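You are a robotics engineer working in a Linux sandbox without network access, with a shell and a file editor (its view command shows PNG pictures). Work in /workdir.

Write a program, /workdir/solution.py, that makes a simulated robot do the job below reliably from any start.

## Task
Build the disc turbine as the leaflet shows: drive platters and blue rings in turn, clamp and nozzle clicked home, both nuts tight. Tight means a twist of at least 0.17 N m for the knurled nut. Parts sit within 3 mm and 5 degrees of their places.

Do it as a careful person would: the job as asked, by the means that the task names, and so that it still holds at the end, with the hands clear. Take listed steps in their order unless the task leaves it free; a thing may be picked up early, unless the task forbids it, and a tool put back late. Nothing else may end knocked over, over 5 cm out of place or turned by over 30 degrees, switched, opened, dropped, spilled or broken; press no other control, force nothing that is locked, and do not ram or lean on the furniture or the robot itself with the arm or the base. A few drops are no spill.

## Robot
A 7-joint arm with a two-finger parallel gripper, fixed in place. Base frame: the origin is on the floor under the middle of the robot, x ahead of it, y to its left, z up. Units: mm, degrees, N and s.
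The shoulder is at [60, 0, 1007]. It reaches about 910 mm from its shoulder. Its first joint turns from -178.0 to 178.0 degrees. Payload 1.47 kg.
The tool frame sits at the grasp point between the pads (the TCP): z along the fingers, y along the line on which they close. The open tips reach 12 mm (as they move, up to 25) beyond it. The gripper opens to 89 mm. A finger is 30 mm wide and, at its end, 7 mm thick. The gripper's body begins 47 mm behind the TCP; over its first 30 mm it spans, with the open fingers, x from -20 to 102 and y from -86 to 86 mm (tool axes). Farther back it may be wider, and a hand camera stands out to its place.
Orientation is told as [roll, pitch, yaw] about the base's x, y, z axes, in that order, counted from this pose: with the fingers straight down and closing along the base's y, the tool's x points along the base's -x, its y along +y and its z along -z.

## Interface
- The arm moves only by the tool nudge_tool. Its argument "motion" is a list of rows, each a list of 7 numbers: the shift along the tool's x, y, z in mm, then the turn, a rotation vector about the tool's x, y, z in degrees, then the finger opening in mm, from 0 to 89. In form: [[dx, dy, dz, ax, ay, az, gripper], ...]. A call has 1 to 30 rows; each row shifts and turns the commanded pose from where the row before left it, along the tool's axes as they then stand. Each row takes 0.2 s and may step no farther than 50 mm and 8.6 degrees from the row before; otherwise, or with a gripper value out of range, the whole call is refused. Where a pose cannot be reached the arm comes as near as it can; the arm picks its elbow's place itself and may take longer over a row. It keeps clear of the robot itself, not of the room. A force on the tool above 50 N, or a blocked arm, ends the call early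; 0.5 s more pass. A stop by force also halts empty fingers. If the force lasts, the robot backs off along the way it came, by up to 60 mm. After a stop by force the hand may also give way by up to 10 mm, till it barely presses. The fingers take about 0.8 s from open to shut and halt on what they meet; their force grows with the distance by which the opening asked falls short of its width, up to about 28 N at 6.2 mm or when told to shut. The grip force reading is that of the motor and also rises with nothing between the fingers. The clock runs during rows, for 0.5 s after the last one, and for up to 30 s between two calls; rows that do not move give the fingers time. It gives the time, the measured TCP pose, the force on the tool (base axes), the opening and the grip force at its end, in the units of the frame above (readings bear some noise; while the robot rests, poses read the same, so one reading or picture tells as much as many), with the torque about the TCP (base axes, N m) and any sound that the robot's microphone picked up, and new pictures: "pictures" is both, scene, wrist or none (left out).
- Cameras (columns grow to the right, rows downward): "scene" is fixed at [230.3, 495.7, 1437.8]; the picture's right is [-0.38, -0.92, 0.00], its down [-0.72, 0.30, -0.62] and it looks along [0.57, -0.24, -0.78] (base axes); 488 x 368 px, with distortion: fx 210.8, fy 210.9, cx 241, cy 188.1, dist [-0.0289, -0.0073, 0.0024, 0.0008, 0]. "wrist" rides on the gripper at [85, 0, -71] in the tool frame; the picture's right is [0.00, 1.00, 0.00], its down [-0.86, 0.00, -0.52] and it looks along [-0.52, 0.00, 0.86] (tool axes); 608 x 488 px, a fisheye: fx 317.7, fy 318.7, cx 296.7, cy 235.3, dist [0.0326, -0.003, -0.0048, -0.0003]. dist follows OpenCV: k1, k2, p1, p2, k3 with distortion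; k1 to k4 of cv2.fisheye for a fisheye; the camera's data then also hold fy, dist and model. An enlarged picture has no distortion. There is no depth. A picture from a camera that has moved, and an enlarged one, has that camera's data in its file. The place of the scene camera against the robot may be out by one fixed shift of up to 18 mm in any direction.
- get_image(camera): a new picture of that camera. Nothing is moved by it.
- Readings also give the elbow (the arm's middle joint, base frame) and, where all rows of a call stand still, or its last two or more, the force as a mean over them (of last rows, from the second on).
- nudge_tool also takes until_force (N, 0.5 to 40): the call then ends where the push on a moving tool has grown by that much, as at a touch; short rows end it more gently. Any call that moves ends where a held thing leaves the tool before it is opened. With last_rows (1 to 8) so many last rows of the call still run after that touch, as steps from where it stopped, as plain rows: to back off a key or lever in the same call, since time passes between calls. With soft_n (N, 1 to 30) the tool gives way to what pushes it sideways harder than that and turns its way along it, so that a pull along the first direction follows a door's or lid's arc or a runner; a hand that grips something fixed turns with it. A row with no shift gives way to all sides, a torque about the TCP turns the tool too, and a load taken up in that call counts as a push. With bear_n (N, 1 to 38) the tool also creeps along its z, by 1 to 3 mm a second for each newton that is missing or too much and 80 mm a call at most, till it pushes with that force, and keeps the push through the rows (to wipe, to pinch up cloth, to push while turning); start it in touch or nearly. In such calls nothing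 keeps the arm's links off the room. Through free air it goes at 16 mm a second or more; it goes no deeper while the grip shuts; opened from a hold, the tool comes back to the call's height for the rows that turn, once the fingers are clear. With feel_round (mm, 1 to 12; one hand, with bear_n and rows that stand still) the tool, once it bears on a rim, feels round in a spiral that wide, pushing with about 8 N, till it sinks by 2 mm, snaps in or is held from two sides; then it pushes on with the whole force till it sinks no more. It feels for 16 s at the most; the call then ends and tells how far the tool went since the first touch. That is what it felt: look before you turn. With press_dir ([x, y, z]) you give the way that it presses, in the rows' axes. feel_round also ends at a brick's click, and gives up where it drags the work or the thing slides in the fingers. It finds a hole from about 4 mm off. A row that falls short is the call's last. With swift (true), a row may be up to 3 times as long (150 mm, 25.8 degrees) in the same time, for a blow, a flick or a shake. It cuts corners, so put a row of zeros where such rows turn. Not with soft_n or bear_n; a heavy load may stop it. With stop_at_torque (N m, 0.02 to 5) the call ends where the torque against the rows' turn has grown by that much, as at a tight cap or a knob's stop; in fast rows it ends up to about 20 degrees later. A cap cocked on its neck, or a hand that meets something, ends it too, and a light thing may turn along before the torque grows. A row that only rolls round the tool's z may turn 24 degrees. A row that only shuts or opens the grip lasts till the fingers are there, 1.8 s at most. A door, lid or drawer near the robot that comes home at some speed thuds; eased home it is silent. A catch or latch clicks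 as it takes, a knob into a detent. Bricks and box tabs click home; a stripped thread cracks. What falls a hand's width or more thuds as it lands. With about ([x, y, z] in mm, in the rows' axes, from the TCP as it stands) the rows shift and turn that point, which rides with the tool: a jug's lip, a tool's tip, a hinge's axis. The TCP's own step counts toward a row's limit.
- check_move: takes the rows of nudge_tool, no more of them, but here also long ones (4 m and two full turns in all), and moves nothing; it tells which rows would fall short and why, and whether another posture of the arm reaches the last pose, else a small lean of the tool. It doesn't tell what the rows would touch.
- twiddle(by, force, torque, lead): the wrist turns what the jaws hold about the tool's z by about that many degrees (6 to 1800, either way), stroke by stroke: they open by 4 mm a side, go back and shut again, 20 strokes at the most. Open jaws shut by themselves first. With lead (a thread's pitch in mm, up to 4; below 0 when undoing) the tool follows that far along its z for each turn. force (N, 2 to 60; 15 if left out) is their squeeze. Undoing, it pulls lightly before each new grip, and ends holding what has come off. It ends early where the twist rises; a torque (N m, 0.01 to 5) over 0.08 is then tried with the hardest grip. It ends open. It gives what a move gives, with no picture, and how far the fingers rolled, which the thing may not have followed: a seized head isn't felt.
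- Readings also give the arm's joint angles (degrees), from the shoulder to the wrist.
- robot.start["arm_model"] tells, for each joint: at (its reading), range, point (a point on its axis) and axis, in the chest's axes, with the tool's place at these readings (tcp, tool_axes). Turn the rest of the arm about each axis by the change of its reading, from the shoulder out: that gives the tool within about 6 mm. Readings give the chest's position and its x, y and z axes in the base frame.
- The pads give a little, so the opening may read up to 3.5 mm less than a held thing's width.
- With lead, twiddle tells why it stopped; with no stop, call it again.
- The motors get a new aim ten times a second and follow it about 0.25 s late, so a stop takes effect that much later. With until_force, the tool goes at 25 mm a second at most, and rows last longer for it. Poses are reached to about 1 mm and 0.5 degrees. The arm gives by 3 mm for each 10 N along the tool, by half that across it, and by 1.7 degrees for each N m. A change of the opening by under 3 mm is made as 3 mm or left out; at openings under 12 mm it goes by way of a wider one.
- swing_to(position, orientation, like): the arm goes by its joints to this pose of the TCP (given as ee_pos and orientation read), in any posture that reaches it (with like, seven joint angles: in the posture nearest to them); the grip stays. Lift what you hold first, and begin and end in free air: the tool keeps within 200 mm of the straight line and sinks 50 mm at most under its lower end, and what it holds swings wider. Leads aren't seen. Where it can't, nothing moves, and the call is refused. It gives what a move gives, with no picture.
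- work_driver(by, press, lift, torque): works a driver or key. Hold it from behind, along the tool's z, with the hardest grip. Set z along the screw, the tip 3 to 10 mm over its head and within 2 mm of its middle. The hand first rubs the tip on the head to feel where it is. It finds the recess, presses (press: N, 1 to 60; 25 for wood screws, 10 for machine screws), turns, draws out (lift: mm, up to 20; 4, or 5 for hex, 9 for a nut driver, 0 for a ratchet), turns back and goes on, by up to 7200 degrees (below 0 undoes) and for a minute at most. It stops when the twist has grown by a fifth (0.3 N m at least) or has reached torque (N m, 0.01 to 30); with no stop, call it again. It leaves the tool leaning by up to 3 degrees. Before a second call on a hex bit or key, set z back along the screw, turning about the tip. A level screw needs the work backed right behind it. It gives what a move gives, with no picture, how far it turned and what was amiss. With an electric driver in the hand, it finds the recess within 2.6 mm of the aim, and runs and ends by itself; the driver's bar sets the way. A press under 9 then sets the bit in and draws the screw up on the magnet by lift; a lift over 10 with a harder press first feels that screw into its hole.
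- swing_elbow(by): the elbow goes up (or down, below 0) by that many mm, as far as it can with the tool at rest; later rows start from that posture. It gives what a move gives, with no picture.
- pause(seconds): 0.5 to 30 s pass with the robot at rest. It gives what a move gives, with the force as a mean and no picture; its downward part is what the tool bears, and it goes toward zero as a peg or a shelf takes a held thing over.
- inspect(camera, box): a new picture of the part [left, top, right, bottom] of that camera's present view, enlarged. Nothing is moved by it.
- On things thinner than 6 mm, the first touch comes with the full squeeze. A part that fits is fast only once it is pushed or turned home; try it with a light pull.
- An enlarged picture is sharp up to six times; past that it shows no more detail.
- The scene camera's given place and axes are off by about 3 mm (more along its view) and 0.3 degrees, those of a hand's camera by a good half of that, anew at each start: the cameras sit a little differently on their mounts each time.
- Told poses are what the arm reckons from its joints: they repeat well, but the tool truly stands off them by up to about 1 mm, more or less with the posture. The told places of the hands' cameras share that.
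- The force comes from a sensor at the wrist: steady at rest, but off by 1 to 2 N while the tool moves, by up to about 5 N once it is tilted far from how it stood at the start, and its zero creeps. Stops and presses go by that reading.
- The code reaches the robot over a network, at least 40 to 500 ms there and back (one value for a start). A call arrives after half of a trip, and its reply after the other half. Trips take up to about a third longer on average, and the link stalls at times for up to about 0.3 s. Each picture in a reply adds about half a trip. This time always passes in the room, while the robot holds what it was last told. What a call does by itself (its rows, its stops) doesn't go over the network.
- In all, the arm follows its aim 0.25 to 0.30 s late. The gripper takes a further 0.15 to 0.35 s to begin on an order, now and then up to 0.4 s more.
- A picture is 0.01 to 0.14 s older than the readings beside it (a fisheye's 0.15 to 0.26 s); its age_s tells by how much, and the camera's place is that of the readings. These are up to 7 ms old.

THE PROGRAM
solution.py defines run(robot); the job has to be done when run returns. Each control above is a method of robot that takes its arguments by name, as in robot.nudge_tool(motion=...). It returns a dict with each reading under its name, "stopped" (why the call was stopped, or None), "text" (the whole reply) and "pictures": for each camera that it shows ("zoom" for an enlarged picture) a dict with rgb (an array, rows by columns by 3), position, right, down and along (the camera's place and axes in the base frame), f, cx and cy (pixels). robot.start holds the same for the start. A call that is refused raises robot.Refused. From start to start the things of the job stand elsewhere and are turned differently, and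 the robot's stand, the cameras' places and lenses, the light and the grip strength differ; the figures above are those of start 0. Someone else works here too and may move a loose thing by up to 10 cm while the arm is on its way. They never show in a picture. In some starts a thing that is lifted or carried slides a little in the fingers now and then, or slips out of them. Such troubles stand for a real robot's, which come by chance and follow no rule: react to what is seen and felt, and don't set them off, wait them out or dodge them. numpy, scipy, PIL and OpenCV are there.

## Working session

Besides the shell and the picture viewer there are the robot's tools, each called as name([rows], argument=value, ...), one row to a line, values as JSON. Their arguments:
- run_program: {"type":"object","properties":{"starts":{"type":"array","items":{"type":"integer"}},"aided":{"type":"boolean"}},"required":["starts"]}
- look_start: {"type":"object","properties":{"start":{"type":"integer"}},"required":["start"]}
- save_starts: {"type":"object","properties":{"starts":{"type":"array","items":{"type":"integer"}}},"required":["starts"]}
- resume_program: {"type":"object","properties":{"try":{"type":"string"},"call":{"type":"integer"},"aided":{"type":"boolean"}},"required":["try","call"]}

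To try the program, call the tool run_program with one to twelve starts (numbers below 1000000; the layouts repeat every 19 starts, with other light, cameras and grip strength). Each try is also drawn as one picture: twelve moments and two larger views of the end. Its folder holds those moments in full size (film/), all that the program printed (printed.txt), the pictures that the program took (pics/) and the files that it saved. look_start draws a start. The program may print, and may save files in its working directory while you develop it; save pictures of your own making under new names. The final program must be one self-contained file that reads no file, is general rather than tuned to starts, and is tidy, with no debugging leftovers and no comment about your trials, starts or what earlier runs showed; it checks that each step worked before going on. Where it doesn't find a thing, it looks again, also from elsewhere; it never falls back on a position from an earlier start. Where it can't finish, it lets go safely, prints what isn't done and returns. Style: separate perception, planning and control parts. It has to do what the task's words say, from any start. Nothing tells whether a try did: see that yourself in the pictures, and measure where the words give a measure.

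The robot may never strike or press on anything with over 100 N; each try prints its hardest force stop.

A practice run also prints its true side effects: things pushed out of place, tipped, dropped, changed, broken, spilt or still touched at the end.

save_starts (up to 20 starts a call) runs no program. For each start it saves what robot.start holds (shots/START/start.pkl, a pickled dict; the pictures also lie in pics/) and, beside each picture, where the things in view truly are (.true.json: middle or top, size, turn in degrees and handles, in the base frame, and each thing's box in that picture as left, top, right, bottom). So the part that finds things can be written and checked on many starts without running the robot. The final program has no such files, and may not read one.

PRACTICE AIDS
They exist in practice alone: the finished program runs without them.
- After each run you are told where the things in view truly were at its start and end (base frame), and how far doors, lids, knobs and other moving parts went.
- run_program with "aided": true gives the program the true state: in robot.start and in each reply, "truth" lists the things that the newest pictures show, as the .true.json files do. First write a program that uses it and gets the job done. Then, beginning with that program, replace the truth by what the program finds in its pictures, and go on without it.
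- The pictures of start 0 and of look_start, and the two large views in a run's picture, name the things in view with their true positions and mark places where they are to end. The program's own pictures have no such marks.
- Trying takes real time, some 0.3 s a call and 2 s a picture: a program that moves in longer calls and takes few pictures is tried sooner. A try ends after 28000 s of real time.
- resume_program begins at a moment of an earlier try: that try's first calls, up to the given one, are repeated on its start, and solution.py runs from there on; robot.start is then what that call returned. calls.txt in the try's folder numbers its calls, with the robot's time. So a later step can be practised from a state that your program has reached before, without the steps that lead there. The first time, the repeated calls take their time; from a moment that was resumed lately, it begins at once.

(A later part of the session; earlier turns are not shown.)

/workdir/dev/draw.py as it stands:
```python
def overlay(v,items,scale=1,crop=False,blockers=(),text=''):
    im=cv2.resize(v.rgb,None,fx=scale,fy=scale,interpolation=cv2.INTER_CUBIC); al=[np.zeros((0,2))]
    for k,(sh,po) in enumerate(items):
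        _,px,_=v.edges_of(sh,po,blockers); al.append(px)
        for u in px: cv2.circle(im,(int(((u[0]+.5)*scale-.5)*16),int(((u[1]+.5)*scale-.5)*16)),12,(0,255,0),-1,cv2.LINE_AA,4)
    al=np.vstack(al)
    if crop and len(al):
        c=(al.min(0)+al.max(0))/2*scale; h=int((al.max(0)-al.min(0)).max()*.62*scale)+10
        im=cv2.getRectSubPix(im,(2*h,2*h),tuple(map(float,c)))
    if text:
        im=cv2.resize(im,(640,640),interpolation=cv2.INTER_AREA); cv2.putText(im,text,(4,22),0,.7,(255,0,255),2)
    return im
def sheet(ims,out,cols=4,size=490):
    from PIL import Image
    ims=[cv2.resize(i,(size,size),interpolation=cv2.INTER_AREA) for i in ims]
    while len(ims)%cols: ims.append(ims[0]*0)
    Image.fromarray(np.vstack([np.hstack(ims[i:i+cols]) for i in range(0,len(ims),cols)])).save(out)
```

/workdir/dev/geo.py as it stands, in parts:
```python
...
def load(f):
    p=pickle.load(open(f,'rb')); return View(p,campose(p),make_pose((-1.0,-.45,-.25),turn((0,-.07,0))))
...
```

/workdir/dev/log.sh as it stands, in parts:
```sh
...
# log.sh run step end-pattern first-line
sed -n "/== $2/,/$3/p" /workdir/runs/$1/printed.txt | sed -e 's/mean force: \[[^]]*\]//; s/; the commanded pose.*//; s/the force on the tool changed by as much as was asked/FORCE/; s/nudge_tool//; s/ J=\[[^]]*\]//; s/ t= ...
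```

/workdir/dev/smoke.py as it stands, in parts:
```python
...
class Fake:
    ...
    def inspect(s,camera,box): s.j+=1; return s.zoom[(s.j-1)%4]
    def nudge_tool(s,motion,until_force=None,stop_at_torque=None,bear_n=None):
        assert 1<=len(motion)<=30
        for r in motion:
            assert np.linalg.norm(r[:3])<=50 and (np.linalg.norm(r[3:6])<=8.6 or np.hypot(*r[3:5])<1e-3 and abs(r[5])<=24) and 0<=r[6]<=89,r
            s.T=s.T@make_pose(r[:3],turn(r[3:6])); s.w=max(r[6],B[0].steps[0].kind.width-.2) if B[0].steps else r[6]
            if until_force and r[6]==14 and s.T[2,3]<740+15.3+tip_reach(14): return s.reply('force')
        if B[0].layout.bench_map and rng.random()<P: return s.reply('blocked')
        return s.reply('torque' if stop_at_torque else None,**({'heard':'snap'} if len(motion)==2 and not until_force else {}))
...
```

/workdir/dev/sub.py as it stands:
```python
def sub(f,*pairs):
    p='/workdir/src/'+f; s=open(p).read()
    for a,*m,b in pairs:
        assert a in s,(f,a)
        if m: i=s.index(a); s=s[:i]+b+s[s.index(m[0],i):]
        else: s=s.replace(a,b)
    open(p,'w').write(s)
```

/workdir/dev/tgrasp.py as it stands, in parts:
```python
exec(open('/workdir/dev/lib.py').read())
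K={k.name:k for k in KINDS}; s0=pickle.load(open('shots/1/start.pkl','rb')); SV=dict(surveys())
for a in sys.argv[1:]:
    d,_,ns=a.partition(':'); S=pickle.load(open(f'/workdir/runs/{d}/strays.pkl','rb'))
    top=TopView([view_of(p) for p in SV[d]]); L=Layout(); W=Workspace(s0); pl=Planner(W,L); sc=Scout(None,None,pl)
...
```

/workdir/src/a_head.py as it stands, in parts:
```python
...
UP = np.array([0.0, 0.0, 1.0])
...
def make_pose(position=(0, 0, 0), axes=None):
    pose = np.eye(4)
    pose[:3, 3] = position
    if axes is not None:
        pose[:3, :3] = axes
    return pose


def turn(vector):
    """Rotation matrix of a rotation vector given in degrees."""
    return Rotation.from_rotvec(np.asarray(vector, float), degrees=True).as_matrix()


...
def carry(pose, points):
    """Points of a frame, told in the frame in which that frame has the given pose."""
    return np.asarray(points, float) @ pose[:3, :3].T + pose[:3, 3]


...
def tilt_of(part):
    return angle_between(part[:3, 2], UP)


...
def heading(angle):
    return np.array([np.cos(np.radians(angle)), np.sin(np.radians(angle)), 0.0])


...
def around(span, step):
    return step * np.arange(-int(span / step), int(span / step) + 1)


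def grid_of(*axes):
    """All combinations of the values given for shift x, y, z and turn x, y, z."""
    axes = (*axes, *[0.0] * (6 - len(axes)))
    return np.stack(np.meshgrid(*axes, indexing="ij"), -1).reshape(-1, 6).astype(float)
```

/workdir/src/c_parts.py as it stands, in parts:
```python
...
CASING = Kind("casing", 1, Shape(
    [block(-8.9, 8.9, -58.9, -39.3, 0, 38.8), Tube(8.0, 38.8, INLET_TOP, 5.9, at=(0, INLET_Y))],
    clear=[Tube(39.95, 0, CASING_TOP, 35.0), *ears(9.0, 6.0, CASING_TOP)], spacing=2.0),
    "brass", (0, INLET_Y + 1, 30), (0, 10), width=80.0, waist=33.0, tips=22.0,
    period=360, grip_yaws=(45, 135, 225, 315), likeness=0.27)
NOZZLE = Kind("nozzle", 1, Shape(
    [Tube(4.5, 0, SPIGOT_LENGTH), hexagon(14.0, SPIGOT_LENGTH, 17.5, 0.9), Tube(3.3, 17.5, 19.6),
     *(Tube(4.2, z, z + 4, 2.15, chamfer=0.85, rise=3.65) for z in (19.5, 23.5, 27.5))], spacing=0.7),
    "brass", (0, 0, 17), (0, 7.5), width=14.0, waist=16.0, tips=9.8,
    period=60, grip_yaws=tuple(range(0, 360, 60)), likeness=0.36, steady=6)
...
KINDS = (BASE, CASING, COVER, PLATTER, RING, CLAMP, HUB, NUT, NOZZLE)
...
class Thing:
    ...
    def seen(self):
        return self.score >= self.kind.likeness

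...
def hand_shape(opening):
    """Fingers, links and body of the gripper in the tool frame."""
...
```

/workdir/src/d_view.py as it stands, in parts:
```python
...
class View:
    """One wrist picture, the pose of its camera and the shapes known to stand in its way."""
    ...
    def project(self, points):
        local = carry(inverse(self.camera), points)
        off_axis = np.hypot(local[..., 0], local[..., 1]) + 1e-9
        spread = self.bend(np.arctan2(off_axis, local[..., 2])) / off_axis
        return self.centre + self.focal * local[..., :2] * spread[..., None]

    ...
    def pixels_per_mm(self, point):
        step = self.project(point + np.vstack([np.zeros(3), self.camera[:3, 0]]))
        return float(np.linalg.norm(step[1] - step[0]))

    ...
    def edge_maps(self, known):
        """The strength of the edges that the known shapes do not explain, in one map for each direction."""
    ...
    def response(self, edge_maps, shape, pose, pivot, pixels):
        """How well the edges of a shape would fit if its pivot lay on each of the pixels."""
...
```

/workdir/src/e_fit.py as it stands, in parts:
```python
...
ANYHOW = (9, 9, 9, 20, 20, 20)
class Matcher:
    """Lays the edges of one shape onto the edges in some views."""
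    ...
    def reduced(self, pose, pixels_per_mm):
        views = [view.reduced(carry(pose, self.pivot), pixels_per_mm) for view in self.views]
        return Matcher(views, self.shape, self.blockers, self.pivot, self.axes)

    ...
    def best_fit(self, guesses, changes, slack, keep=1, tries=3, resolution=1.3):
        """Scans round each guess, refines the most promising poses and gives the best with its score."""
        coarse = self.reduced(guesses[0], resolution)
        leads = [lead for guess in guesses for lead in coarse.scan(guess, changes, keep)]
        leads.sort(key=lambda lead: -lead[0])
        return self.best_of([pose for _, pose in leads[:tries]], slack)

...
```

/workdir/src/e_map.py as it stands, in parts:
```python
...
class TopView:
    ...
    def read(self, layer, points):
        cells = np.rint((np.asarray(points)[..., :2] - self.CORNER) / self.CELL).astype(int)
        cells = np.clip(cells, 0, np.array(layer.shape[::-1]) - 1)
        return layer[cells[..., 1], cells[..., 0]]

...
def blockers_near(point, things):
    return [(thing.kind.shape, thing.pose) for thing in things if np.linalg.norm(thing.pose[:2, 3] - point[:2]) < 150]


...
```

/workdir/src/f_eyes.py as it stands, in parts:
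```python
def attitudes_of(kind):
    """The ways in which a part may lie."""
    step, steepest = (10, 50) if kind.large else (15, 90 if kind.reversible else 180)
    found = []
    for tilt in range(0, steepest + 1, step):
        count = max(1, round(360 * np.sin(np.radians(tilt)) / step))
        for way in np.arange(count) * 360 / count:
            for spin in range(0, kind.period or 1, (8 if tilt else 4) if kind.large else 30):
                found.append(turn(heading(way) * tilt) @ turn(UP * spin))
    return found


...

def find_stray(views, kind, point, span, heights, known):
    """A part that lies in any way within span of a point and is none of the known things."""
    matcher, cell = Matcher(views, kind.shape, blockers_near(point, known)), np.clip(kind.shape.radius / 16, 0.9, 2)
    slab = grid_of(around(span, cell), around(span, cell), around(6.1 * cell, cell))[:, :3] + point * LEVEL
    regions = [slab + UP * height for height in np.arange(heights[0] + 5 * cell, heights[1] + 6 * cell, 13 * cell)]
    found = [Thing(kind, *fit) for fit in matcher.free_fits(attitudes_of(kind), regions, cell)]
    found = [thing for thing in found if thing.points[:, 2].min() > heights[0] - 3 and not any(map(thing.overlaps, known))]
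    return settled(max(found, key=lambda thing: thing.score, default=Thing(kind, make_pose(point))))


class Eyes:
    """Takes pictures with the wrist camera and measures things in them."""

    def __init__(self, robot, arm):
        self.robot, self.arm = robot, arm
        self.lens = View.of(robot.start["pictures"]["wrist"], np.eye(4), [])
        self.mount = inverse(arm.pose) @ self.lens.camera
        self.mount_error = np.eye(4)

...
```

View /tmp/a.png

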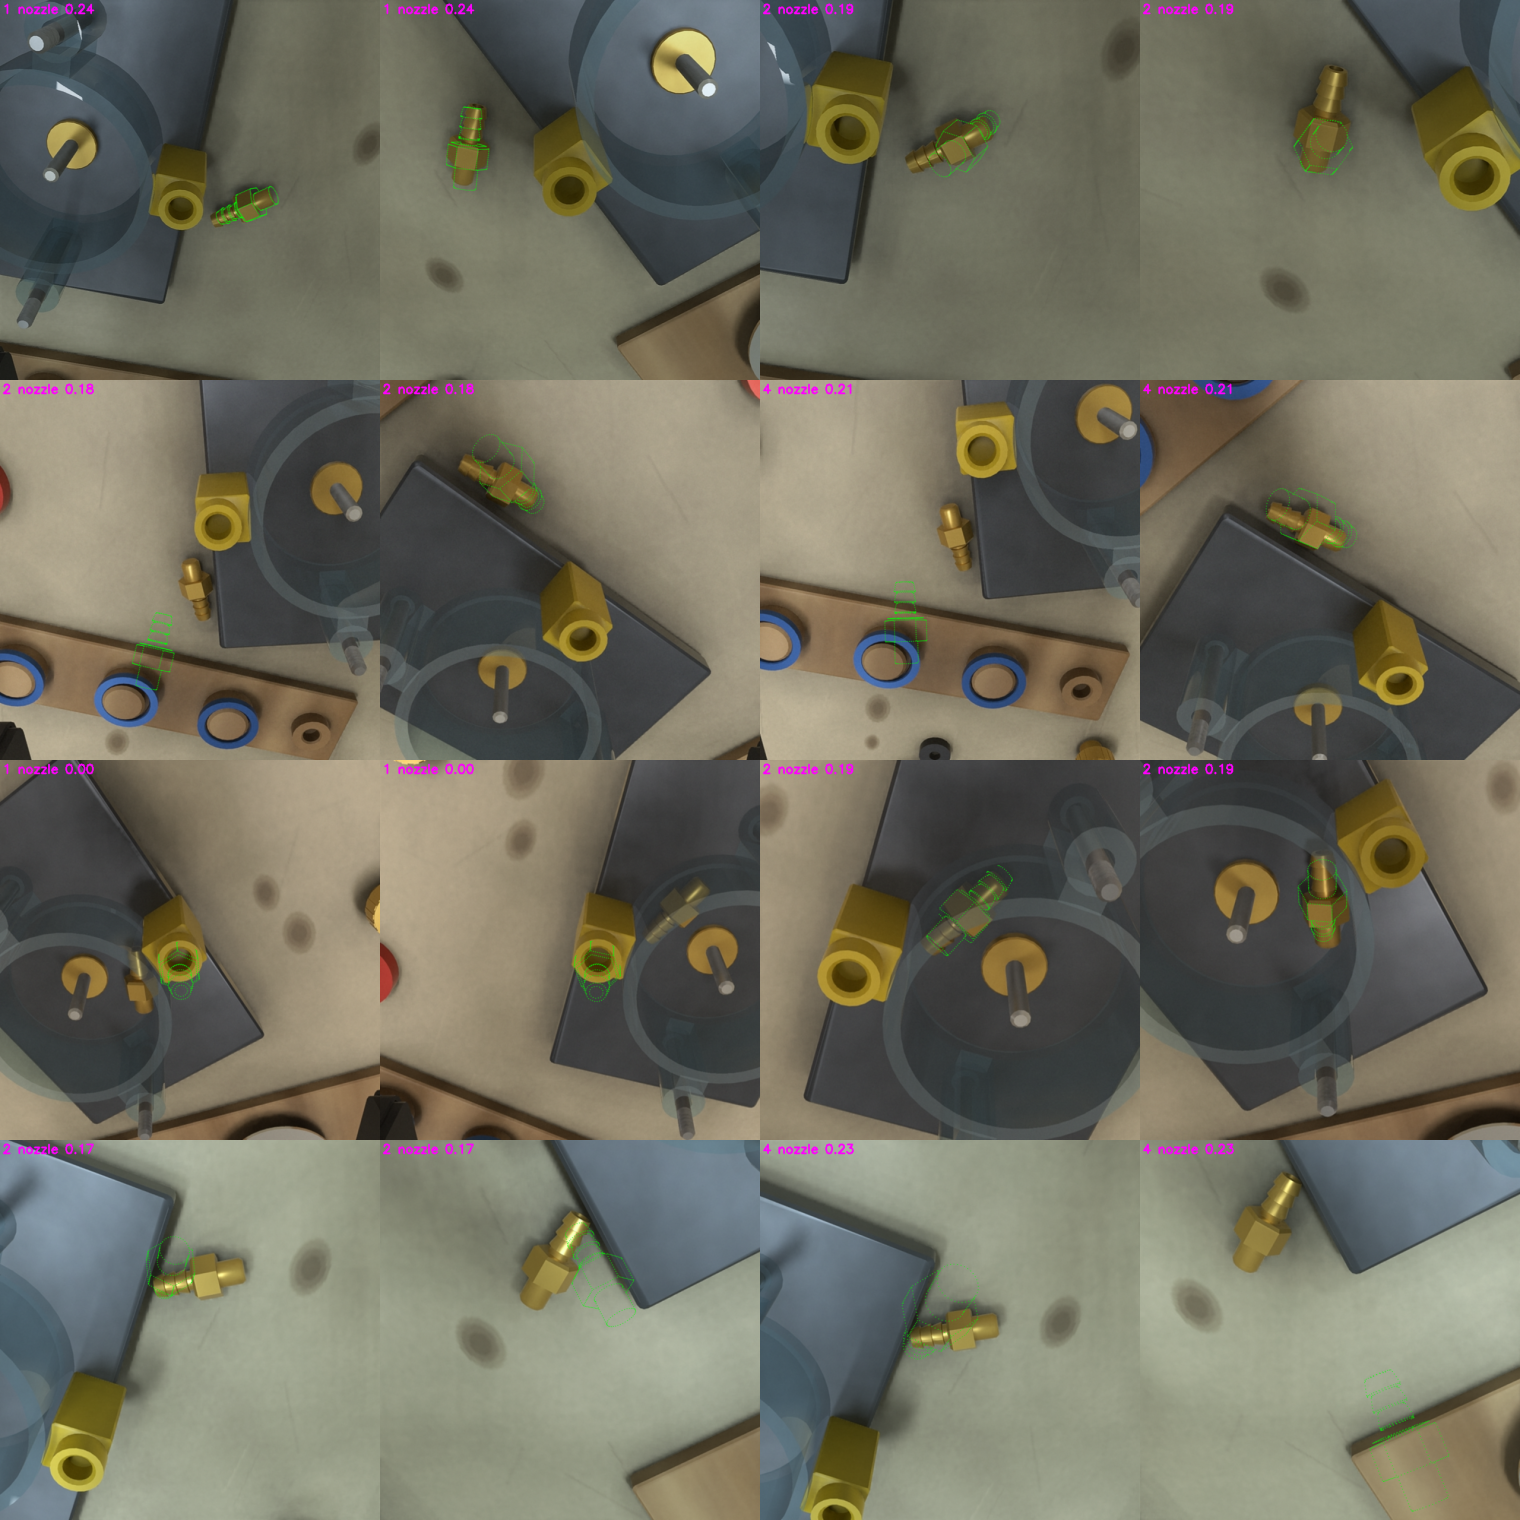

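```bash
cd /workdir; cat src/b_solids.py; cat > /tmp/t1.py <<'E'
exec(open('/workdir/dev/lib.py').read())
K={k.name:k for k in KINDS}; ims=[]
for d,n in (('017_start43',2),('017_start45',4),('017_start47',2),('017_start49',2)):
    s=pickle.load(open(f'/workdir/runs/{d}/strays.pkl','rb'))[n]; k=NOZZLE
    V=[View(cv2.imdecode(rgb,1),f,c,None,cam,[(hand_shape(89),tool)]) for rgb,f,c,cam,tool in s['views']]
    known=[Thing(K[a],b,c) for a,b,c in s['known']]
    c=np.array([t['centre'] for t in s['truth'] if t['name'].endswith('nozzle')][0],float)
    m=Matcher(V,k.shape,blockers_near(s['point'],known))
    G=[make_pose(c-A@m.pivot,A) for w in range(0,360,10) for sp in (0,15,30,45) for A in [turn(heading(w)*90)@turn(UP*(w+sp))]]
    p,sc=m.best_fit(G,grid_of(around(1,1),around(1,1),around(1,1)),ANYHOW,tries=10,resolution=3)
    out=[]
    for res in (1.1,1.5,2,3):
        co=m.reduced(p,res); mid=carry(p,m.pivot)
        pl=grid_of(around(2,.5),around(2,.5),around(2,.5))[:,:3]+mid
        out.append([round(float(v.response(v.edge_maps(m.blockers),k.shape,p,mid,np.rint(v.project(pl)).astype(int)).max()),2) for v in co.views])
    print(d,round(sc,2),carry(p,m.pivot),tilt_of(p),out,[round(v.pixels_per_mm(c),1) for v in V])
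    ims+=[overlay(v,[(k.shape,p)],2,True,m.blockers,f'{sc:.2f}') for v in V]
sheet(ims,'/tmp/a.png',4,380)
E
python3 /tmp/t1.py
```

```text
# ======================================================================================
# Shapes of the parts
# ======================================================================================

SKIN = 0.2  # solids are shrunk by this much so that they do not hide their own edges


def slab_span(start, step, low, high):
    step = np.where(np.abs(step) < 1e-9, 1e-9, step)
    a, b = (low - start) / step, (high - start) / step
    return np.minimum(a, b), np.maximum(a, b)


def line_samples(a, b, spacing):
    a, b = np.asarray(a, float), np.asarray(b, float)
    count = max(1, int(np.linalg.norm(b - a) / spacing))
    along = (np.arange(count)[:, None] + 0.5) / count
    return a + along * (b - a), np.tile(unit(b - a), (count, 1))


class Tube:
    """An upright cylinder, with a bore and a chamfered top edge if given; rise is the chamfer's height."""

    def __init__(self, radius, low, high, bore=0.0, at=(0.0, 0.0), chamfer=0.0, rise=None):
        self.radius, self.low, self.high, self.bore, self.at = radius, low, high, bore, np.array(at, float)
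        self.shoulder, self.top_radius = high - (rise or chamfer), radius - chamfer

    def edges(self, spacing):
        """Yields the points of each edge, their tangents, and whether it is a chamfer's edge."""
        rims = [(self.radius, self.low, False), (self.radius, self.shoulder, self.shoulder < self.high)]
        if self.shoulder < self.high:
            rims.append((self.top_radius, self.high, True))
        if self.bore:
            rims += [(self.bore, self.low, False), (self.bore, self.high, False)]
        for radius, z, bevel in rims:
            angle = np.linspace(0, 2 * np.pi, 4 * max(4, round(1.57 * round(radius) / spacing)), False)
            radial = np.c_[np.cos(angle), np.sin(angle), 0 * angle]
            yield radial * radius + (*self.at, z), np.cross(UP, radial), bevel

    def outline(self, eye, spacing):
        """Yields the lines along which the wall turns away from the eye."""
        to_eye = eye[:2] - self.at
        distance = np.linalg.norm(to_eye)
        profile = [(self.radius, self.low), (self.radius, self.shoulder), (self.top_radius, self.high)]
        for side in (-1, 1) if distance > self.radius * 1.1 else ():
            angle = np.arctan2(to_eye[1], to_eye[0]) + side * np.arccos(self.radius / distance)
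            corners = [radius * heading(np.degrees(angle)) + (*self.at, z) for radius, z in profile]
            yield from (line_samples(a, b, spacing) for a, b in zip(corners, corners[1:]) if b[2] - a[2] > 3.5)

    def contains(self, points):
        radius = np.linalg.norm(points[:, :2] - self.at, axis=1)
        return ((radius < self.radius) & (radius >= self.bore)
                & (points[:, 2] > self.low) & (points[:, 2] < self.high))

    def blocks(self, points, rays):
        """Which of the unit rays from the points run through this solid."""
        start, step = points[:, :2] - self.at, rays[:, :2]
        square = (step * step).sum(1) + 1e-12
        middle = -(start * step).sum(1) / square
        miss = ((start + middle[:, None] * step) ** 2).sum(1)

        def half_chord(radius):
            return np.sqrt(np.maximum(radius ** 2 - miss, 0) / square)

        hole = half_chord(self.bore + SKIN) if self.bore else 0.0
        hit = np.zeros(len(points), bool)
        for radius, high in {(self.radius, self.shoulder), (self.top_radius, self.high)}:
            enter, leave = slab_span(points[:, 2], rays[:, 2], self.low, high - SKIN)
            chord = half_chord(radius - SKIN)
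            enter = np.maximum(np.maximum(enter, middle - chord), 0)
            leave = np.minimum(leave, middle + chord)
            hit |= (leave > enter) & ((enter < middle - hole) | (leave > middle + hole))
        return hit


class Prism:
    """An upright prism over a convex polygon whose corners run counter-clockwise."""

    def __init__(self, corners, low, high, chamfer=0.0):
        self.corners, self.low, self.high, self.chamfer = np.array(corners, float), low, high, chamfer
        sides = unit(np.roll(self.corners, -1, 0) - self.corners)
        self.normals = np.c_[sides[:, 1], -sides[:, 0]]
        self.offsets = (self.normals * self.corners).sum(1)

    def edges(self, spacing):
        shoulder = self.high - self.chamfer
        rims = [(self.corners, self.low, False), (self.corners, shoulder, self.chamfer > 0)]
        if self.chamfer:
            mitre = self.normals + np.roll(self.normals, 1, 0)
            mitre /= (mitre * self.normals).sum(1, keepdims=True)
            rims.append((self.corners - self.chamfer * mitre, self.high, True))
        for corners, z, bevel in rims:
            for a, b in zip(corners, np.roll(corners, -1, 0)):
                yield *line_samples((*a, z), (*b, z), spacing), bevel
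        for corner in self.corners:
            yield *line_samples((*corner, self.low), (*corner, shoulder), spacing), False

    def outline(self, eye, spacing):
        return ()

    def contains(self, points):
        return ((points[:, :2] @ self.normals.T < self.offsets).all(1)
                & (points[:, 2] > self.low) & (points[:, 2] < self.high))

    def blocks(self, points, rays):
        enter, leave = slab_span(points[:, 2], rays[:, 2], self.low, self.high - self.chamfer / 2 - SKIN)
        side_in, side_out = slab_span(points[:, :2] @ self.normals.T, rays[:, :2] @ self.normals.T,
                                      -1e6, self.offsets - SKIN)
        return np.minimum(leave, side_out.min(1)) > np.maximum(np.maximum(enter, side_in.max(1)), 0)


def block(x0, x1, y0, y1, low, high, chamfer=0.0):
    return Prism([(x0, y0), (x1, y0), (x1, y1), (x0, y1)], low, high, chamfer)


def hexagon(across_flats, low, high, chamfer):
    return Prism([heading(60 * k)[:2] * across_flats / np.sqrt(3) for k in range(6)], low, high, chamfer)


class Shape:
    """Solids in a part's own frame, whose origin is the middle of its underside."""

    def __init__(self, solids, clear=(), spacing=1.0):
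        self.opaque, self.solids, self.spacing = list(solids), [*solids, *clear], spacing
        points, tangents = [], []
        for solid in self.solids:
            for rim, tangent, bevel in solid.edges(spacing):
                real = bevel | self.has_edge(rim, tangent)
                points.append(rim[real])
                tangents.append(tangent[real])
        self.points, self.tangents = np.vstack(points), np.vstack(tangents)
        self.height = float(self.points[:, 2].max())
        self.radius = float(np.linalg.norm(self.points[:, :2], axis=1).max())

    def contains(self, points):
        return np.any([solid.contains(points) for solid in self.solids], 0)

    @cached_property
    def skin(self):
        """Points all over the shape, for keeping the hand clear of it."""
        low, high = self.points.min(0), self.points.max(0)
        grid = grid_of(*(np.arange(b - 0.5, a, -3.0) for a, b in zip(low, high)))[:, :3]
        return np.vstack([self.points[::3], grid[self.contains(grid)]])

    def has_edge(self, points, tangents):
        """False where an edge of one solid lies inside another one or flush with it."""
        side = unit(np.cross(tangents, (1e-3, 2e-3, 1.0)))
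        other = np.cross(tangents, side)
        angles = np.radians(np.arange(7.5, 360, 15))
        filled = np.mean([self.contains(points + 0.3 * (np.cos(a) * side + np.sin(a) * other)) for a in angles], 0)
        return (np.abs(filled - 0.5) > 0.1) & (filled < 0.95)

    def hides(self, points, eye):
        rays = unit(eye - points)
        return np.any([solid.blocks(points, rays) for solid in self.opaque], 0)

    def visible_edges(self, eye):
        lines = [(self.points, self.tangents)]
        for solid in self.solids:
            lines += solid.outline(eye, self.spacing)
        points, tangents = (np.vstack(column) for column in zip(*lines))
        seen = ~self.hides(points, eye)
        return points[seen], tangents[seen]


017_start43 0.51 [537.84 294.68 746.54] 90.31686502377157 [[0.35, 0.4], [0.38, 0.46], [0.42, 0.5], [0.49, 0.54]] [4.5, 5.3]
017_start45 0.43 [480.33 267.71 746.6 ] 89.97472109575767 [[0.41, 0.38], [0.45, 0.41], [0.49, 0.42], [0.57, 0.46]] [3.4, 4.1]
017_start47 0.45 [322.75 324.92 762.28] 90.14499384914323 [[0.27, 0.32], [0.3, 0.37], [0.35, 0.41], [0.42, 0.49]] [5.1, 4.8]
017_start49 0.51 [527.06 326.55 747.18] 90.42485354176002 [[0.35, 0.39], [0.4, 0.43], [0.4, 0.45], [0.47, 0.53]] [4.6, 5.2]
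```

View /tmp/a.png

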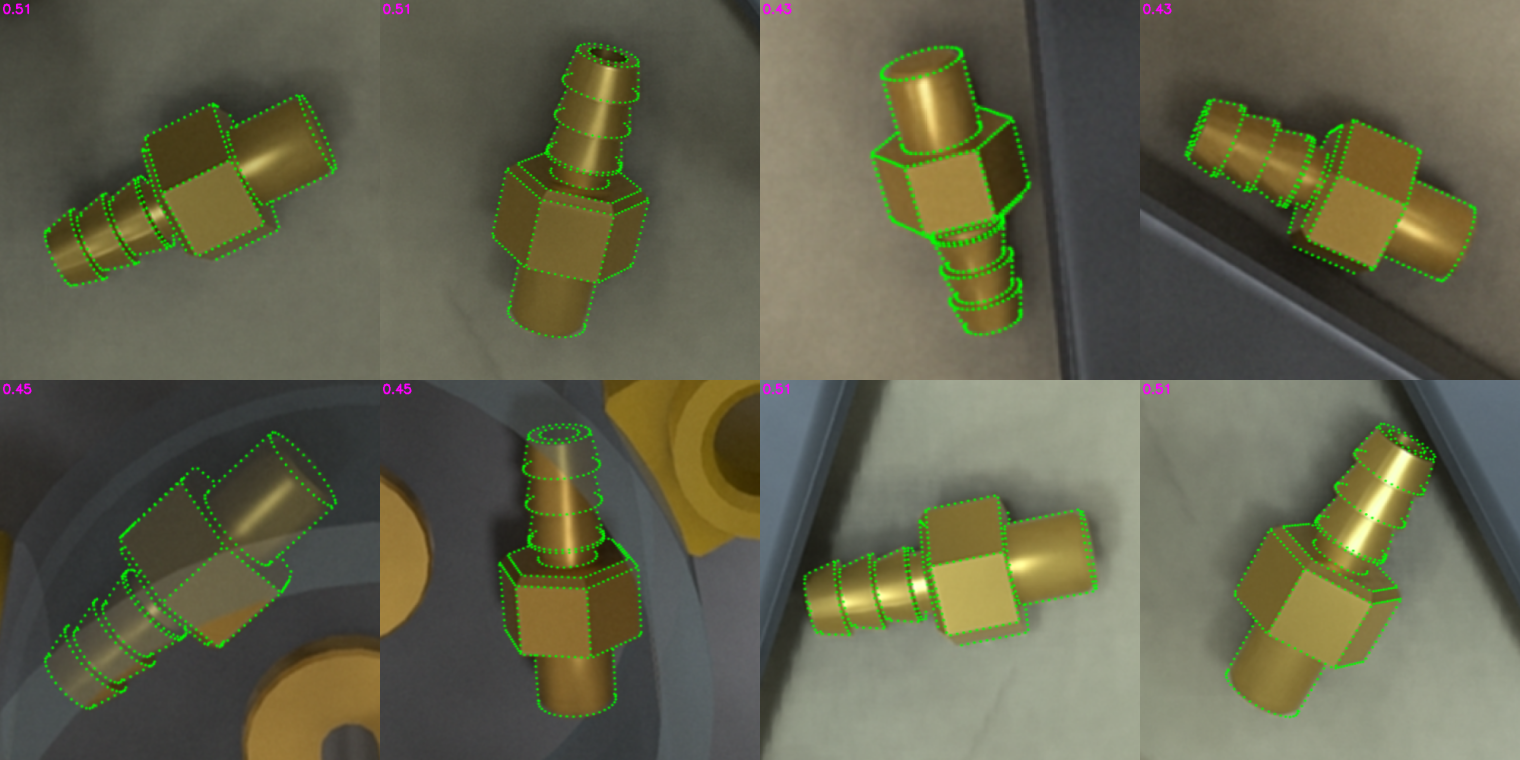

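```bash
cd /workdir; cat > dev/tcases.py <<'E'
# tcases.py kind[,kind] [patch.py] [part/n]: replays every recorded stray search whose part truly lay within the span
exec(open('/workdir/dev/lib.py').read())
if len(sys.argv)>2 and sys.argv[2]!='-': exec(open(sys.argv[2]).read())
K={k.name:k for k in KINDS}; ok=0; tot=0; cases=[]
for f in sorted(glob.glob('/workdir/runs/*/strays.pkl')):
    d=f.split('/')[-2]; seen=set()
    for n,s in enumerate(pickle.load(open(f,'rb'))):
        if s['kind'] not in sys.argv[1].split(',') or 'heights' not in s: continue
        k=K[s['kind']]; known=[Thing(K[a],b,c) for a,b,c in s['known']]
        tr={(*t['centre'],t.get('tilt')) for t in s['truth'] if t['name'].endswith(k.name) and np.abs(np.array(t['centre'][:2])-s['point'][:2]).max()<s['span'] and not any(q.kind is k and np.linalg.norm(carry(q.pose,(0,0,k.shape.height/2))-t['centre'])<2.5 for q in known)}
        if len(tr)!=1: continue
        tr=tr.pop()
        if (tr,s['span']) in seen: continue
        seen.add((tr,s['span'])); cases.append((d,n,s,k,known,tr))
if len(sys.argv)>3: a,b=map(int,sys.argv[3].split('/')); cases=cases[a::b]
for d,n,s,k,known,tr in cases:
    t0=time.time()
    V=[View(cv2.imdecode(rgb,1),f,c,None,cam,[(hand_shape(89),tool)]) for rgb,f,c,cam,tool in s['views']]
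    r=find_stray(V,k,s['point'],s['span'],s['heights'],known)
    mid=carry(r.pose,(0,0,k.shape.height/2)); tt=tr[3] or 0
    dt=abs(tilt_of(r.pose)-tt); dt=min(dt,abs(180-tt-tilt_of(r.pose))) if k.reversible else dt
    good=r.seen and np.linalg.norm(mid-tr[:3])<(3 if k is not CASING else 12) and dt<6; ok+=good; tot+=1
    print('ok ' if good else 'BAD',d,n,k.name,f'{r.score:.2f}',mid.round(),round(tilt_of(r.pose)),tuple(int(v or 0) for v in tr),f'{time.time()-t0:.0f}s',flush=True)
print(ok,'of',tot)
E
python3 - <<'E'
exec(open('/workdir/dev/sub.py').read())
sub('f_eyes.py',("turn(UP * spin))","turn(UP * (way + spin)))"))
E
cat > /tmp/p1.py <<'E'
import inspect
_s=open('/workdir/src/f_eyes.py').read(); _s=_s[_s.index('def find_stray'):_s.index('class Eyes')]
exec(_s.replace('0.9, 2)','0.6, 2)'))
E
export OMP_NUM_THREADS=1; (timeout 560 python3 dev/tcases.py nozzle > /tmp/o1 &  timeout 560 python3 dev/tcases.py nozzle /tmp/p1.py > /tmp/o2; wait); cat /tmp/o1 /tmp/o2
```

```text
ok  014_start51 2 nozzle 0.55 [459. 152. 748.] 91 (458, 153, 747, 90) 36s
BAD 015_start45 0 nozzle 0.15 [471. 271. 750.] 83 (476, 262, 747, 90) 52s
ok  015_start45 2 nozzle 0.44 [476. 263. 747.] 90 (476, 262, 747, 90) 26s
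BAD 017_start43 1 nozzle 0.24 [538. 297. 745.] 106 (538, 295, 747, 90) 55s
BAD 017_start43 2 nozzle 0.20 [539. 299. 749.] 111 (538, 295, 747, 90) 29s
BAD 017_start45 2 nozzle 0.19 [472. 252. 819.] 125 (480, 267, 747, 90) 43s
ok  017_start45 3 nozzle 0.50 [480. 268. 747.] 90 (480, 267, 747, 90) 23s
BAD 017_start47 1 nozzle 0.00 [319. 294. 806.] 0 (323, 325, 763, 90) 51s
BAD 017_start47 2 nozzle 0.19 [323. 327. 760.] 118 (323, 325, 763, 90) 27s
ok  017_start49 2 nozzle 0.51 [527. 327. 747.] 90 (526, 326, 747, 90) 26s
4 of 10
ok  014_start51 2 nozzle 0.55 [459. 152. 748.] 91 (458, 153, 747, 90) 71s
ok  015_start45 0 nozzle 0.44 [476. 263. 747.] 90 (476, 262, 747, 90) 122s
ok  015_start45 2 nozzle 0.44 [476. 263. 747.] 90 (476, 262, 747, 90) 53s
ok  017_start43 1 nozzle 0.43 [538. 295. 746.] 90 (538, 295, 747, 90) 116s
ok  017_start43 2 nozzle 0.51 [538. 295. 747.] 90 (538, 295, 747, 90) 57s
ok  017_start45 2 nozzle 0.37 [480. 268. 747.] 90 (480, 267, 747, 90) 104s
```

```bash
cd /workdir; export OMP_NUM_THREADS=1; (timeout 570 python3 dev/tcases.py nut > /tmp/o1 &  timeout 570 python3 dev/tcases.py nut /tmp/p1.py > /tmp/o2; wait); cat /tmp/o1 /tmp/o2
```

```text
ok  014_start42 1 nut 0.64 [463. 179. 750.] 0 (463, 179, 750, 0) 7s
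ok  015_start45 9 nut 0.55 [489. 323. 817.] 90 (489, 322, 817, 90) 13s
ok  015_start45 11 nut 0.57 [489. 324. 818.] 90 (489, 323, 817, 90) 13s
ok  015_start45 22 nut 0.62 [488. 323. 818.] 90 (488, 322, 817, 90) 7s
ok  015_start45 23 nut 0.57 [488. 323. 817.] 90 (488, 323, 817, 90) 13s
ok  015_start45 24 nut 0.57 [488. 323. 817.] 90 (488, 322, 817, 90) 13s
ok  017_start43 18 nut 0.59 [430. 341. 756.] 68 (430, 341, 756, 66) 8s
BAD 017_start45 20 nut 0.44 [466. 328. 815.] 52 (466, 319, 821, 128) 8s
BAD 017_start45 27 nut 0.40 [511. 324. 806.] 0 (511, 323, 816, 180) 15s
BAD 017_start45 28 nut 0.51 [512. 324. 806.] 0 (511, 323, 816, 180) 8s
ok  017_start47 19 nut 0.53 [303. 237. 751.] 90 (304, 237, 751, 90) 8s
ok  017_start47 22 nut 0.63 [514. 376. 750.] 0 (514, 376, 750, 0) 13s
ok  017_start49 17 nut 0.61 [457. 136. 750.] 0 (456, 136, 750, 0) 13s
10 of 13
ok  014_start42 1 nut 0.64 [462. 179. 750.] 0 (463, 179, 750, 0) 11s
ok  015_start45 9 nut 0.55 [489. 323. 817.] 90 (489, 322, 817, 90) 23s
ok  015_start45 11 nut 0.57 [489. 324. 818.] 90 (489, 323, 817, 90) 22s
ok  015_start45 22 nut 0.61 [488. 323. 818.] 90 (488, 322, 817, 90) 12s
ok  015_start45 23 nut 0.57 [488. 323. 817.] 90 (488, 323, 817, 90) 25s
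ok  015_start45 24 nut 0.57 [488. 323. 817.] 90 (488, 322, 817, 90) 24s
ok  017_start43 18 nut 0.59 [430. 341. 756.] 68 (430, 341, 756, 66) 12s
BAD 017_start45 20 nut 0.45 [466. 328. 815.] 52 (466, 319, 821, 128) 12s
BAD 017_start45 27 nut 0.40 [511. 324. 806.] 0 (511, 323, 816, 180) 23s
BAD 017_start45 28 nut 0.51 [512. 324. 806.] 0 (511, 323, 816, 180) 14s
ok  017_start47 19 nut 0.53 [303. 237. 751.] 90 (304, 237, 751, 90) 16s
ok  017_start47 22 nut 0.63 [514. 376. 750.] 0 (514, 376, 750, 0) 30s
ok  017_start49 17 nut 0.61 [457. 136. 750.] 0 (456, 136, 750, 0) 28s
10 of 13
```

```bash
cd /workdir; grep -h "stop_at_torque\|^torque" runs/017_start49/printed.txt runs/017_start114/printed.txt | sed -e 's/mean force: \[[^]]*\]//; s/; the commanded pose.*//; s/nudge_tool//; s/ J=\[[^]]*\]//; s/ t=[0-9.]*//; s/ r[0-9]* / /' -e "s/'motion': //; s/'stop_at_torque'/st/; s/, /,/g; s/  */ /g; s/ o=\[[^,]*,[^,]*,/ y[/" | cut -c1-200
```

```text
torque: 0.28
#309 {12,st: 0.07} p=[473.7,279.0,848.2] y[79.7] F=[-1.1,4.4,-1.0] T=[-0.14,-0.04,0.01] w=23.2 g=7.4 
#311 {12,st: 0.07} p=[473.2,278.6,847.3] y[79.7] F=[-1.0,4.1,-1.3] T=[-0.17,0.03,0.02] w=22.7 g=5.0 
#313 {12,st: 0.07} p=[473.4,278.8,846.7] y[79.6] F=[0.8,4.0,-1.2] T=[-0.09,-0.05,0.02] w=22.7 g=6.7 
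#315 {12,st: 0.07} p=[473.4,278.6,846.3] y[79.5] F=[-0.3,4.4,-1.4] T=[-0.09,-0.07,0.01] w=22.4 g=6.9 
#317 {12,st: 0.07} p=[473.2,278.6,845.6] y[79.7] F=[1.3,4.7,-0.9] T=[-0.14,-0.04,0.02] w=22.7 g=6.6 
#319 {12,st: 0.07} p=[473.4,278.4,844.4] y[79.5] F=[0.7,4.1,-1.1] T=[-0.13,-0.08,0.02] w=22.7 g=6.0 
#321 {12,st: 0.07} p=[473.0,278.7,844.2] y[79.9] F=[0.6,3.4,-1.1] T=[-0.16,-0.05,0.0] w=22.4 g=7.0 
#323 {12,st: 0.07} p=[472.9,276.9,843.2] y[79.9] F=[1.0,3.2,-1.3] T=[-0.12,-0.07,0.01] w=23.2 g=8.3 
#325 {12,st: 0.07} p=[472.6,278.4,842.9] y[-14.2] F=[0.6,1.0,-0.8] T=[-0.22,-0.03,-0.04] w=23.2 g=5.7 stopped in row 3: the torque grew by the amount asked
#327 {30,st: 0.28} p=[473.4,278.0,841.6] y[-57.5] F=[-0.1,0.8,-1.0] T=[-0.16,0.0,0.24] w=23.2 g=28.6 
#329 {30,st: 0.28} p=[473.4,278.2,841.3] y[-23.2] F=[-0.8,0.9,-1.5] T=[-0.15,-0.13,-0.08] w=22.7 g=27.7 stopped in row 13: the torque grew by the amount asked
torque: 0.4
#332 {12,st: 0.07} p=[473.1,278.6,841.4] y[-31.9] F=[-0.2,1.1,-1.0] T=[-0.19,-0.04,-0.04] w=23.2 g=8.8 stopped in row 3: the torque grew by the amount asked
#334 {30,st: 0.4} p=[472.8,278.5,840.7] y[-56.1] F=[-0.2,1.1,-1.1] T=[-0.23,0.06,0.23] w=22.7 g=28.1 
#336 {30,st: 0.4} p=[472.8,278.7,840.6] y[-56.3] F=[-2.0,-1.9,-0.9] T=[-0.16,-0.02,0.24] w=22.7 g=27.6 
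#338 {30,st: 0.4} p=[473.1,278.7,840.9] y[-56.0] F=[-2.4,-1.9,-1.4] T=[-0.14,0.0,0.18] w=22.7 g=27.6 
#340 {30,st: 0.4} p=[473.2,278.3,840.7] y[-56.1] F=[-3.0,-3.4,-0.4] T=[-0.26,0.03,0.16] w=22.4 g=28.5 
torque: 0.28
#350 {12,st: 0.07} p=[473.0,278.3,840.7] y[-31.8] F=[-1.7,0.7,0.0] T=[-0.09,0.0,-0.01] w=23.2 g=4.3 stopped in row 3: the torque grew by the amount asked
#352 {30,st: 0.28} p=[472.6,278.9,841.3] y[-56.2] F=[-2.1,-0.1,-0.9] T=[-0.08,-0.03,0.13] w=22.7 g=28.3 
#354 {30,st: 0.28} p=[473.4,278.6,841.2] y[-1.2] F=[0.3,-0.1,-0.9] T=[-0.14,-0.02,-0.01] w=22.7 g=27.8 stopped in row 3: the torque grew by the amount asked
torque: 0.4
#357 {12,st: 0.07} p=[473.7,278.6,841.4] y[-2.3] F=[1.1,1.3,-0.6] T=[-0.13,-0.02,0.01] w=22.7 g=9.6 stopped in row 2: the torque grew by the amount asked
#359 {30,st: 0.4} p=[472.9,278.3,840.9] y[-54.6] F=[-0.3,0.3,0.0] T=[-0.04,-0.02,0.02] w=22.7 g=28.0 
#361 {30,st: 0.4} p=[472.9,278.5,841.3] y[-54.7] F=[-1.7,-1.1,-0.2] T=[-0.19,-0.07,0.03] w=22.7 g=27.9 
#363 {30,st: 0.4} p=[472.8,278.6,840.7] y[-54.4] F=[-1.4,-1.1,-1.0] T=[-0.11,0.03,0.05] w=23.2 g=27.6 
#365 {30,st: 0.4} p=[472.8,278.8,840.7] y[-54.5] F=[-2.3,-3.3,0.0] T=[-0.08,0.04,0.07] w=23.2 g=27.8 
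torque: 0.28
#375 {12,st: 0.07} p=[471.8,279.1,841.4] y[-18.4] F=[-2.0,-0.4,-0.3] T=[-0.1,0.06,-0.02] w=23.2 g=5.2 stopped in row 3: the torque grew by the amount asked
#377 {29,st: 0.28} p=[474.0,278.9,841.4] y[-5.0] F=[-0.2,0.6,-0.6] T=[-0.13,-0.02,-0.04] w=22.7 g=28.3 stopped in row 5: the torque grew by the amount asked
torque: 0.4
#380 {12,st: 0.07} p=[473.7,278.6,841.1] y[-33.5] F=[0.9,0.3,-0.6] T=[-0.06,-0.01,0.0] w=22.7 g=6.6 stopped in row 3: the torque grew by the amount asked
#382 {30,st: 0.4} p=[473.1,278.1,841.0] y[-55.0] F=[-3.2,-2.5,0.9] T=[-0.19,0.15,0.05] w=23.2 g=27.7 
#384 {30,st: 0.4} p=[473.3,278.2,841.0] y[-54.8] F=[-2.7,-2.4,-0.9] T=[-0.07,-0.01,0.09] w=23.2 g=27.8 
#386 {30,st: 0.4} p=[473.2,278.2,841.0] y[-54.7] F=[-3.7,-2.9,1.7] T=[-0.11,0.0,0.08] w=23.2 g=28.1 
#388 {30,st: 0.4} p=[473.2,278.2,841.0] y[-54.8] F=[-2.3,-2.9,-0.1] T=[-0.07,0.1,0.12] w=23.2 g=28.3 
torque: 0.28
#398 {12,st: 0.07} p=[472.9,279.1,841.6] y[-10.0] F=[-0.2,-0.8,0.7] T=[-0.14,0.06,0.02] w=22.7 g=4.6 stopped in row 2: the torque grew by the amount asked
#400 {29,st: 0.28} p=[472.2,278.9,841.9] y[-8.7] F=[0.5,0.9,-1.0] T=[-0.11,-0.06,-0.02] w=22.7 g=27.9 stopped in row 7: the torque grew by the amount asked
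torque: 0.4
#403 {12,st: 0.07} p=[471.9,279.0,842.0] y[-11.4] F=[0.6,0.2,0.4] T=[-0.09,0.01,0.01] w=23.2 g=7.7 stopped in row 3: the torque grew by the amount asked
#405 {30,st: 0.4} p=[472.2,279.4,841.6] y[-55.4] F=[3.2,2.1,-0.7] T=[-0.1,-0.06,0.09] w=23.2 g=28.3 
#407 {30,st: 0.4} p=[472.2,279.5,841.5] y[-55.2] F=[0.7,1.6,0.2] T=[-0.01,-0.03,0.11] w=23.2 g=28.5 
#409 {30,st: 0.4} p=[472.1,279.4,841.0] y[-55.2] F=[2.2,0.3,-0.7] T=[-0.11,0.1,0.11] w=23.2 g=27.6 
#411 {30,st: 0.4} p=[472.1,279.6,841.6] y[-54.8] F=[1.5,2.8,-1.1] T=[0.06,-0.07,0.15] w=23.2 g=27.7 
torque: 0.28
#421 {12,st: 0.07} p=[471.8,279.3,841.5] y[-15.3] F=[1.0,-0.4,-1.2] T=[-0.02,-0.02,0.0] w=23.2 g=4.0 stopped in row 3: the torque grew by the amount asked
#423 {30,st: 0.28} p=[472.0,279.2,841.2] y[-11.3] F=[0.0,-0.2,-1.1] T=[-0.12,0.08,0.0] w=22.7 g=28.3 stopped in row 8: the torque grew by the amount asked
torque: 0.4
#426 {12,st: 0.07} p=[471.5,279.4,841.1] y[-15.9] F=[0.8,0.1,-1.1] T=[-0.09,-0.04,-0.01] w=23.2 g=8.1 stopped in row 3: the torque grew by the amount asked
#428 {30,st: 0.4} p=[472.1,279.3,840.8] y[-55.1] F=[-0.2,-0.5,0.1] T=[0.02,-0.01,0.14] w=23.2 g=28.4 
#430 {30,st: 0.4} p=[472.1,279.1,841.3] y[-54.9] F=[2.3,3.7,-0.5] T=[-0.01,0.06,0.11] w=23.2 g=28.2 
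#432 {30,st: 0.4} p=[472.4,278.5,841.7] y[-54.8] F=[2.1,3.2,-1.1] T=[-0.01,-0.08,0.18] w=23.2 g=27.6 
#434 {30,st: 0.4} p=[472.2,278.9,841.8] y[-54.5] F=[2.8,3.9,-0.5] T=[0.07,-0.02,0.18] w=23.2 g=28.0 
torque: 0.28
#444 {12,st: 0.07} p=[472.4,278.5,842.7] y[-21.5] F=[0.0,-0.2,0.6] T=[-0.01,0.05,-0.01] w=23.2 g=5.1 stopped in row 3: the torque grew by the amount asked
#446 {29,st: 0.28} p=[471.8,278.9,841.0] y[-14.5] F=[0.5,-1.1,-1.1] T=[-0.05,-0.02,0.02] w=22.7 g=27.3 stopped in row 10: the torque grew by the amount asked
torque: 0.4
#449 {12,st: 0.07} p=[471.8,279.0,841.1] y[-21.4] F=[2.1,-0.5,-0.7] T=[-0.03,0.0,-0.01] w=23.2 g=7.6 stopped in row 3: the torque grew by the amount asked
#451 {30,st: 0.4} p=[471.6,279.4,840.1] y[-54.9] F=[1.2,0.7,-1.5] T=[0.0,-0.05,0.12] w=23.2 g=27.8 
#453 {30,st: 0.4} p=[471.5,279.4,840.3] y[-54.8] F=[0.9,2.2,-0.1] T=[0.04,-0.04,0.18] w=23.2 g=28.1 
#455 {30,st: 0.4} p=[471.6,279.6,840.2] y[-54.8] F=[-0.1,0.9,0.0] T=[-0.11,0.01,0.07] w=23.2 g=28.1 
#457 {30,st: 0.4} p=[471.4,279.5,840.5] y[-54.3] F=[2.6,3.1,-1.1] T=[0.12,0.07,0.17] w=23.2 g=27.7 
torque: 0.28
#467 {12,st: 0.07} p=[471.2,279.3,840.5] y[-20.8] F=[-1.5,-1.1,0.9] T=[-0.02,0.1,0.0] w=23.2 g=5.4 stopped in row 3: the torque grew by the amount asked
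#469 {30,st: 0.28} p=[472.3,278.9,841.0] y[-15.9] F=[0.9,-0.4,-0.7] T=[0.09,0.06,-0.05] w=22.7 g=27.6 stopped in row 11: the torque grew by the amount asked
torque: 0.4
#472 {12,st: 0.07} p=[472.2,278.8,840.8] y[-22.5] F=[1.2,-0.4,-0.8] T=[0.05,0.06,-0.01] w=23.2 g=8.2 stopped in row 2: the torque grew by the amount asked
#474 {30,st: 0.4} p=[472.2,278.6,840.5] y[-55.1] F=[-0.2,-1.6,-0.6] T=[0.02,0.07,0.19] w=23.2 g=28.1 
#476 {30,st: 0.4} p=[472.4,277.7,841.0] y[-54.9] F=[3.4,3.2,-0.8] T=[0.05,0.02,0.19] w=23.2 g=28.3 
#478 {30,st: 0.4} p=[472.3,278.3,841.2] y[-54.4] F=[3.0,3.2,-1.1] T=[0.08,0.03,0.2] w=23.2 g=28.5 
#480 {30,st: 0.4} p=[472.0,278.1,841.5] y[-54.5] F=[2.8,3.7,-1.0] T=[0.15,-0.01,0.19] w=23.2 g=27.9 
#286 {12,st: 0.07} p=[460.7,243.1,847.9] y[72.5] F=[-2.5,1.6,-0.1] T=[0.05,-0.15,0.0] w=22.6 g=4.2 
#288 {12,st: 0.07} p=[461.0,243.5,846.2] y[72.6] F=[-2.9,1.7,0.1] T=[0.07,-0.18,-0.01] w=22.6 g=5.5 
#290 {12,st: 0.07} p=[460.9,243.3,845.4] y[72.5] F=[-2.6,1.2,0.1] T=[0.08,-0.12,-0.01] w=22.6 g=5.5 
#292 {12,st: 0.07} p=[460.9,243.5,844.8] y[72.3] F=[-2.4,3.1,0.1] T=[0.04,-0.15,0.03] w=22.6 g=5.4 
#294 {12,st: 0.07} p=[460.9,243.4,843.7] y[72.6] F=[-2.0,3.1,0.2] T=[0.11,-0.21,0.03] w=22.6 g=4.7 
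#296 {12,st: 0.07} p=[461.1,243.5,843.0] y[72.5] F=[-2.9,2.5,0.0] T=[0.06,-0.13,0.03] w=22.6 g=5.6 
#298 {12,st: 0.07} p=[460.8,242.8,842.0] y[72.3] F=[-4.4,0.8,0.0] T=[0.05,-0.1,0.03] w=22.6 g=5.1 
#300 {12,st: 0.07} p=[460.8,243.2,841.1] y[73.4] F=[-1.5,0.4,0.1] T=[0.01,-0.13,0.0] w=22.6 g=5.9 stopped in row 12: the torque grew by the amount asked
#302 {30,st: 0.28} p=[461.7,241.1,843.3] y[-38.7] F=[-1.3,0.0,0.2] T=[0.04,-0.15,-0.06] w=22.6 g=28.2 stopped in row 17: the torque grew by the amount asked
#318 {12,st: 0.07} p=[383.5,312.8,846.5] y[90.8] F=[-0.8,-1.5,0.0] T=[-0.01,-0.07,0.02] w=22.6 g=3.4 
#320 {12,st: 0.07} p=[383.3,312.6,845.5] y[90.4] F=[-2.3,-2.2,0.0] T=[-0.09,-0.1,0.03] w=23.0 g=3.6 
#322 {12,st: 0.07} p=[383.6,313.1,844.9] y[90.8] F=[-3.3,-3.3,1.9] T=[-0.05,-0.01,0.04] w=22.6 g=4.2 
#324 {12,st: 0.07} p=[383.4,313.6,843.7] y[90.7] F=[-2.9,-2.8,0.2] T=[-0.03,-0.05,0.02] w=22.2 g=3.4 
#326 {12,st: 0.07} p=[383.2,313.9,842.9] y[90.8] F=[-2.8,-2.1,0.0] T=[-0.01,-0.05,0.04] w=22.2 g=3.1 
#328 {12,st: 0.07} p=[383.3,313.8,841.9] y[90.9] F=[-2.3,-2.5,0.1] T=[-0.07,-0.05,0.03] w=22.2 g=2.5 
#330 {12,st: 0.07} p=[384.2,312.3,841.6] y[152.2] F=[-1.2,-1.4,0.2] T=[-0.07,-0.15,-0.01] w=22.6 g=2.9 stopped in row 10: the held thing left the tool
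#340 {12,st: 0.07} p=[383.6,312.5,841.7] y[87.2] F=[-3.2,-1.5,0.2] T=[-0.06,-0.1,0.03] w=22.6 g=3.8 
#342 {12,st: 0.07} p=[384.5,312.3,841.8] y[178.8] F=[0.1,0.3,0.0] T=[-0.01,-0.08,0.01] w=22.6 g=2.4 stopped in row 9: the held thing left the tool
#352 {12,st: 0.07} p=[383.8,312.6,841.1] y[-6.1] F=[-0.7,0.4,0.4] T=[-0.02,-0.09,0.01] w=22.6 g=4.4 stopped in row 3: the torque grew by the amount asked
#354 {30,st: 0.28} p=[383.7,312.5,841.1] y[-19.4] F=[-0.7,0.2,0.1] T=[-0.02,-0.06,-0.09] w=22.6 g=28.0 stopped in row 15: the torque grew by the amount asked
```

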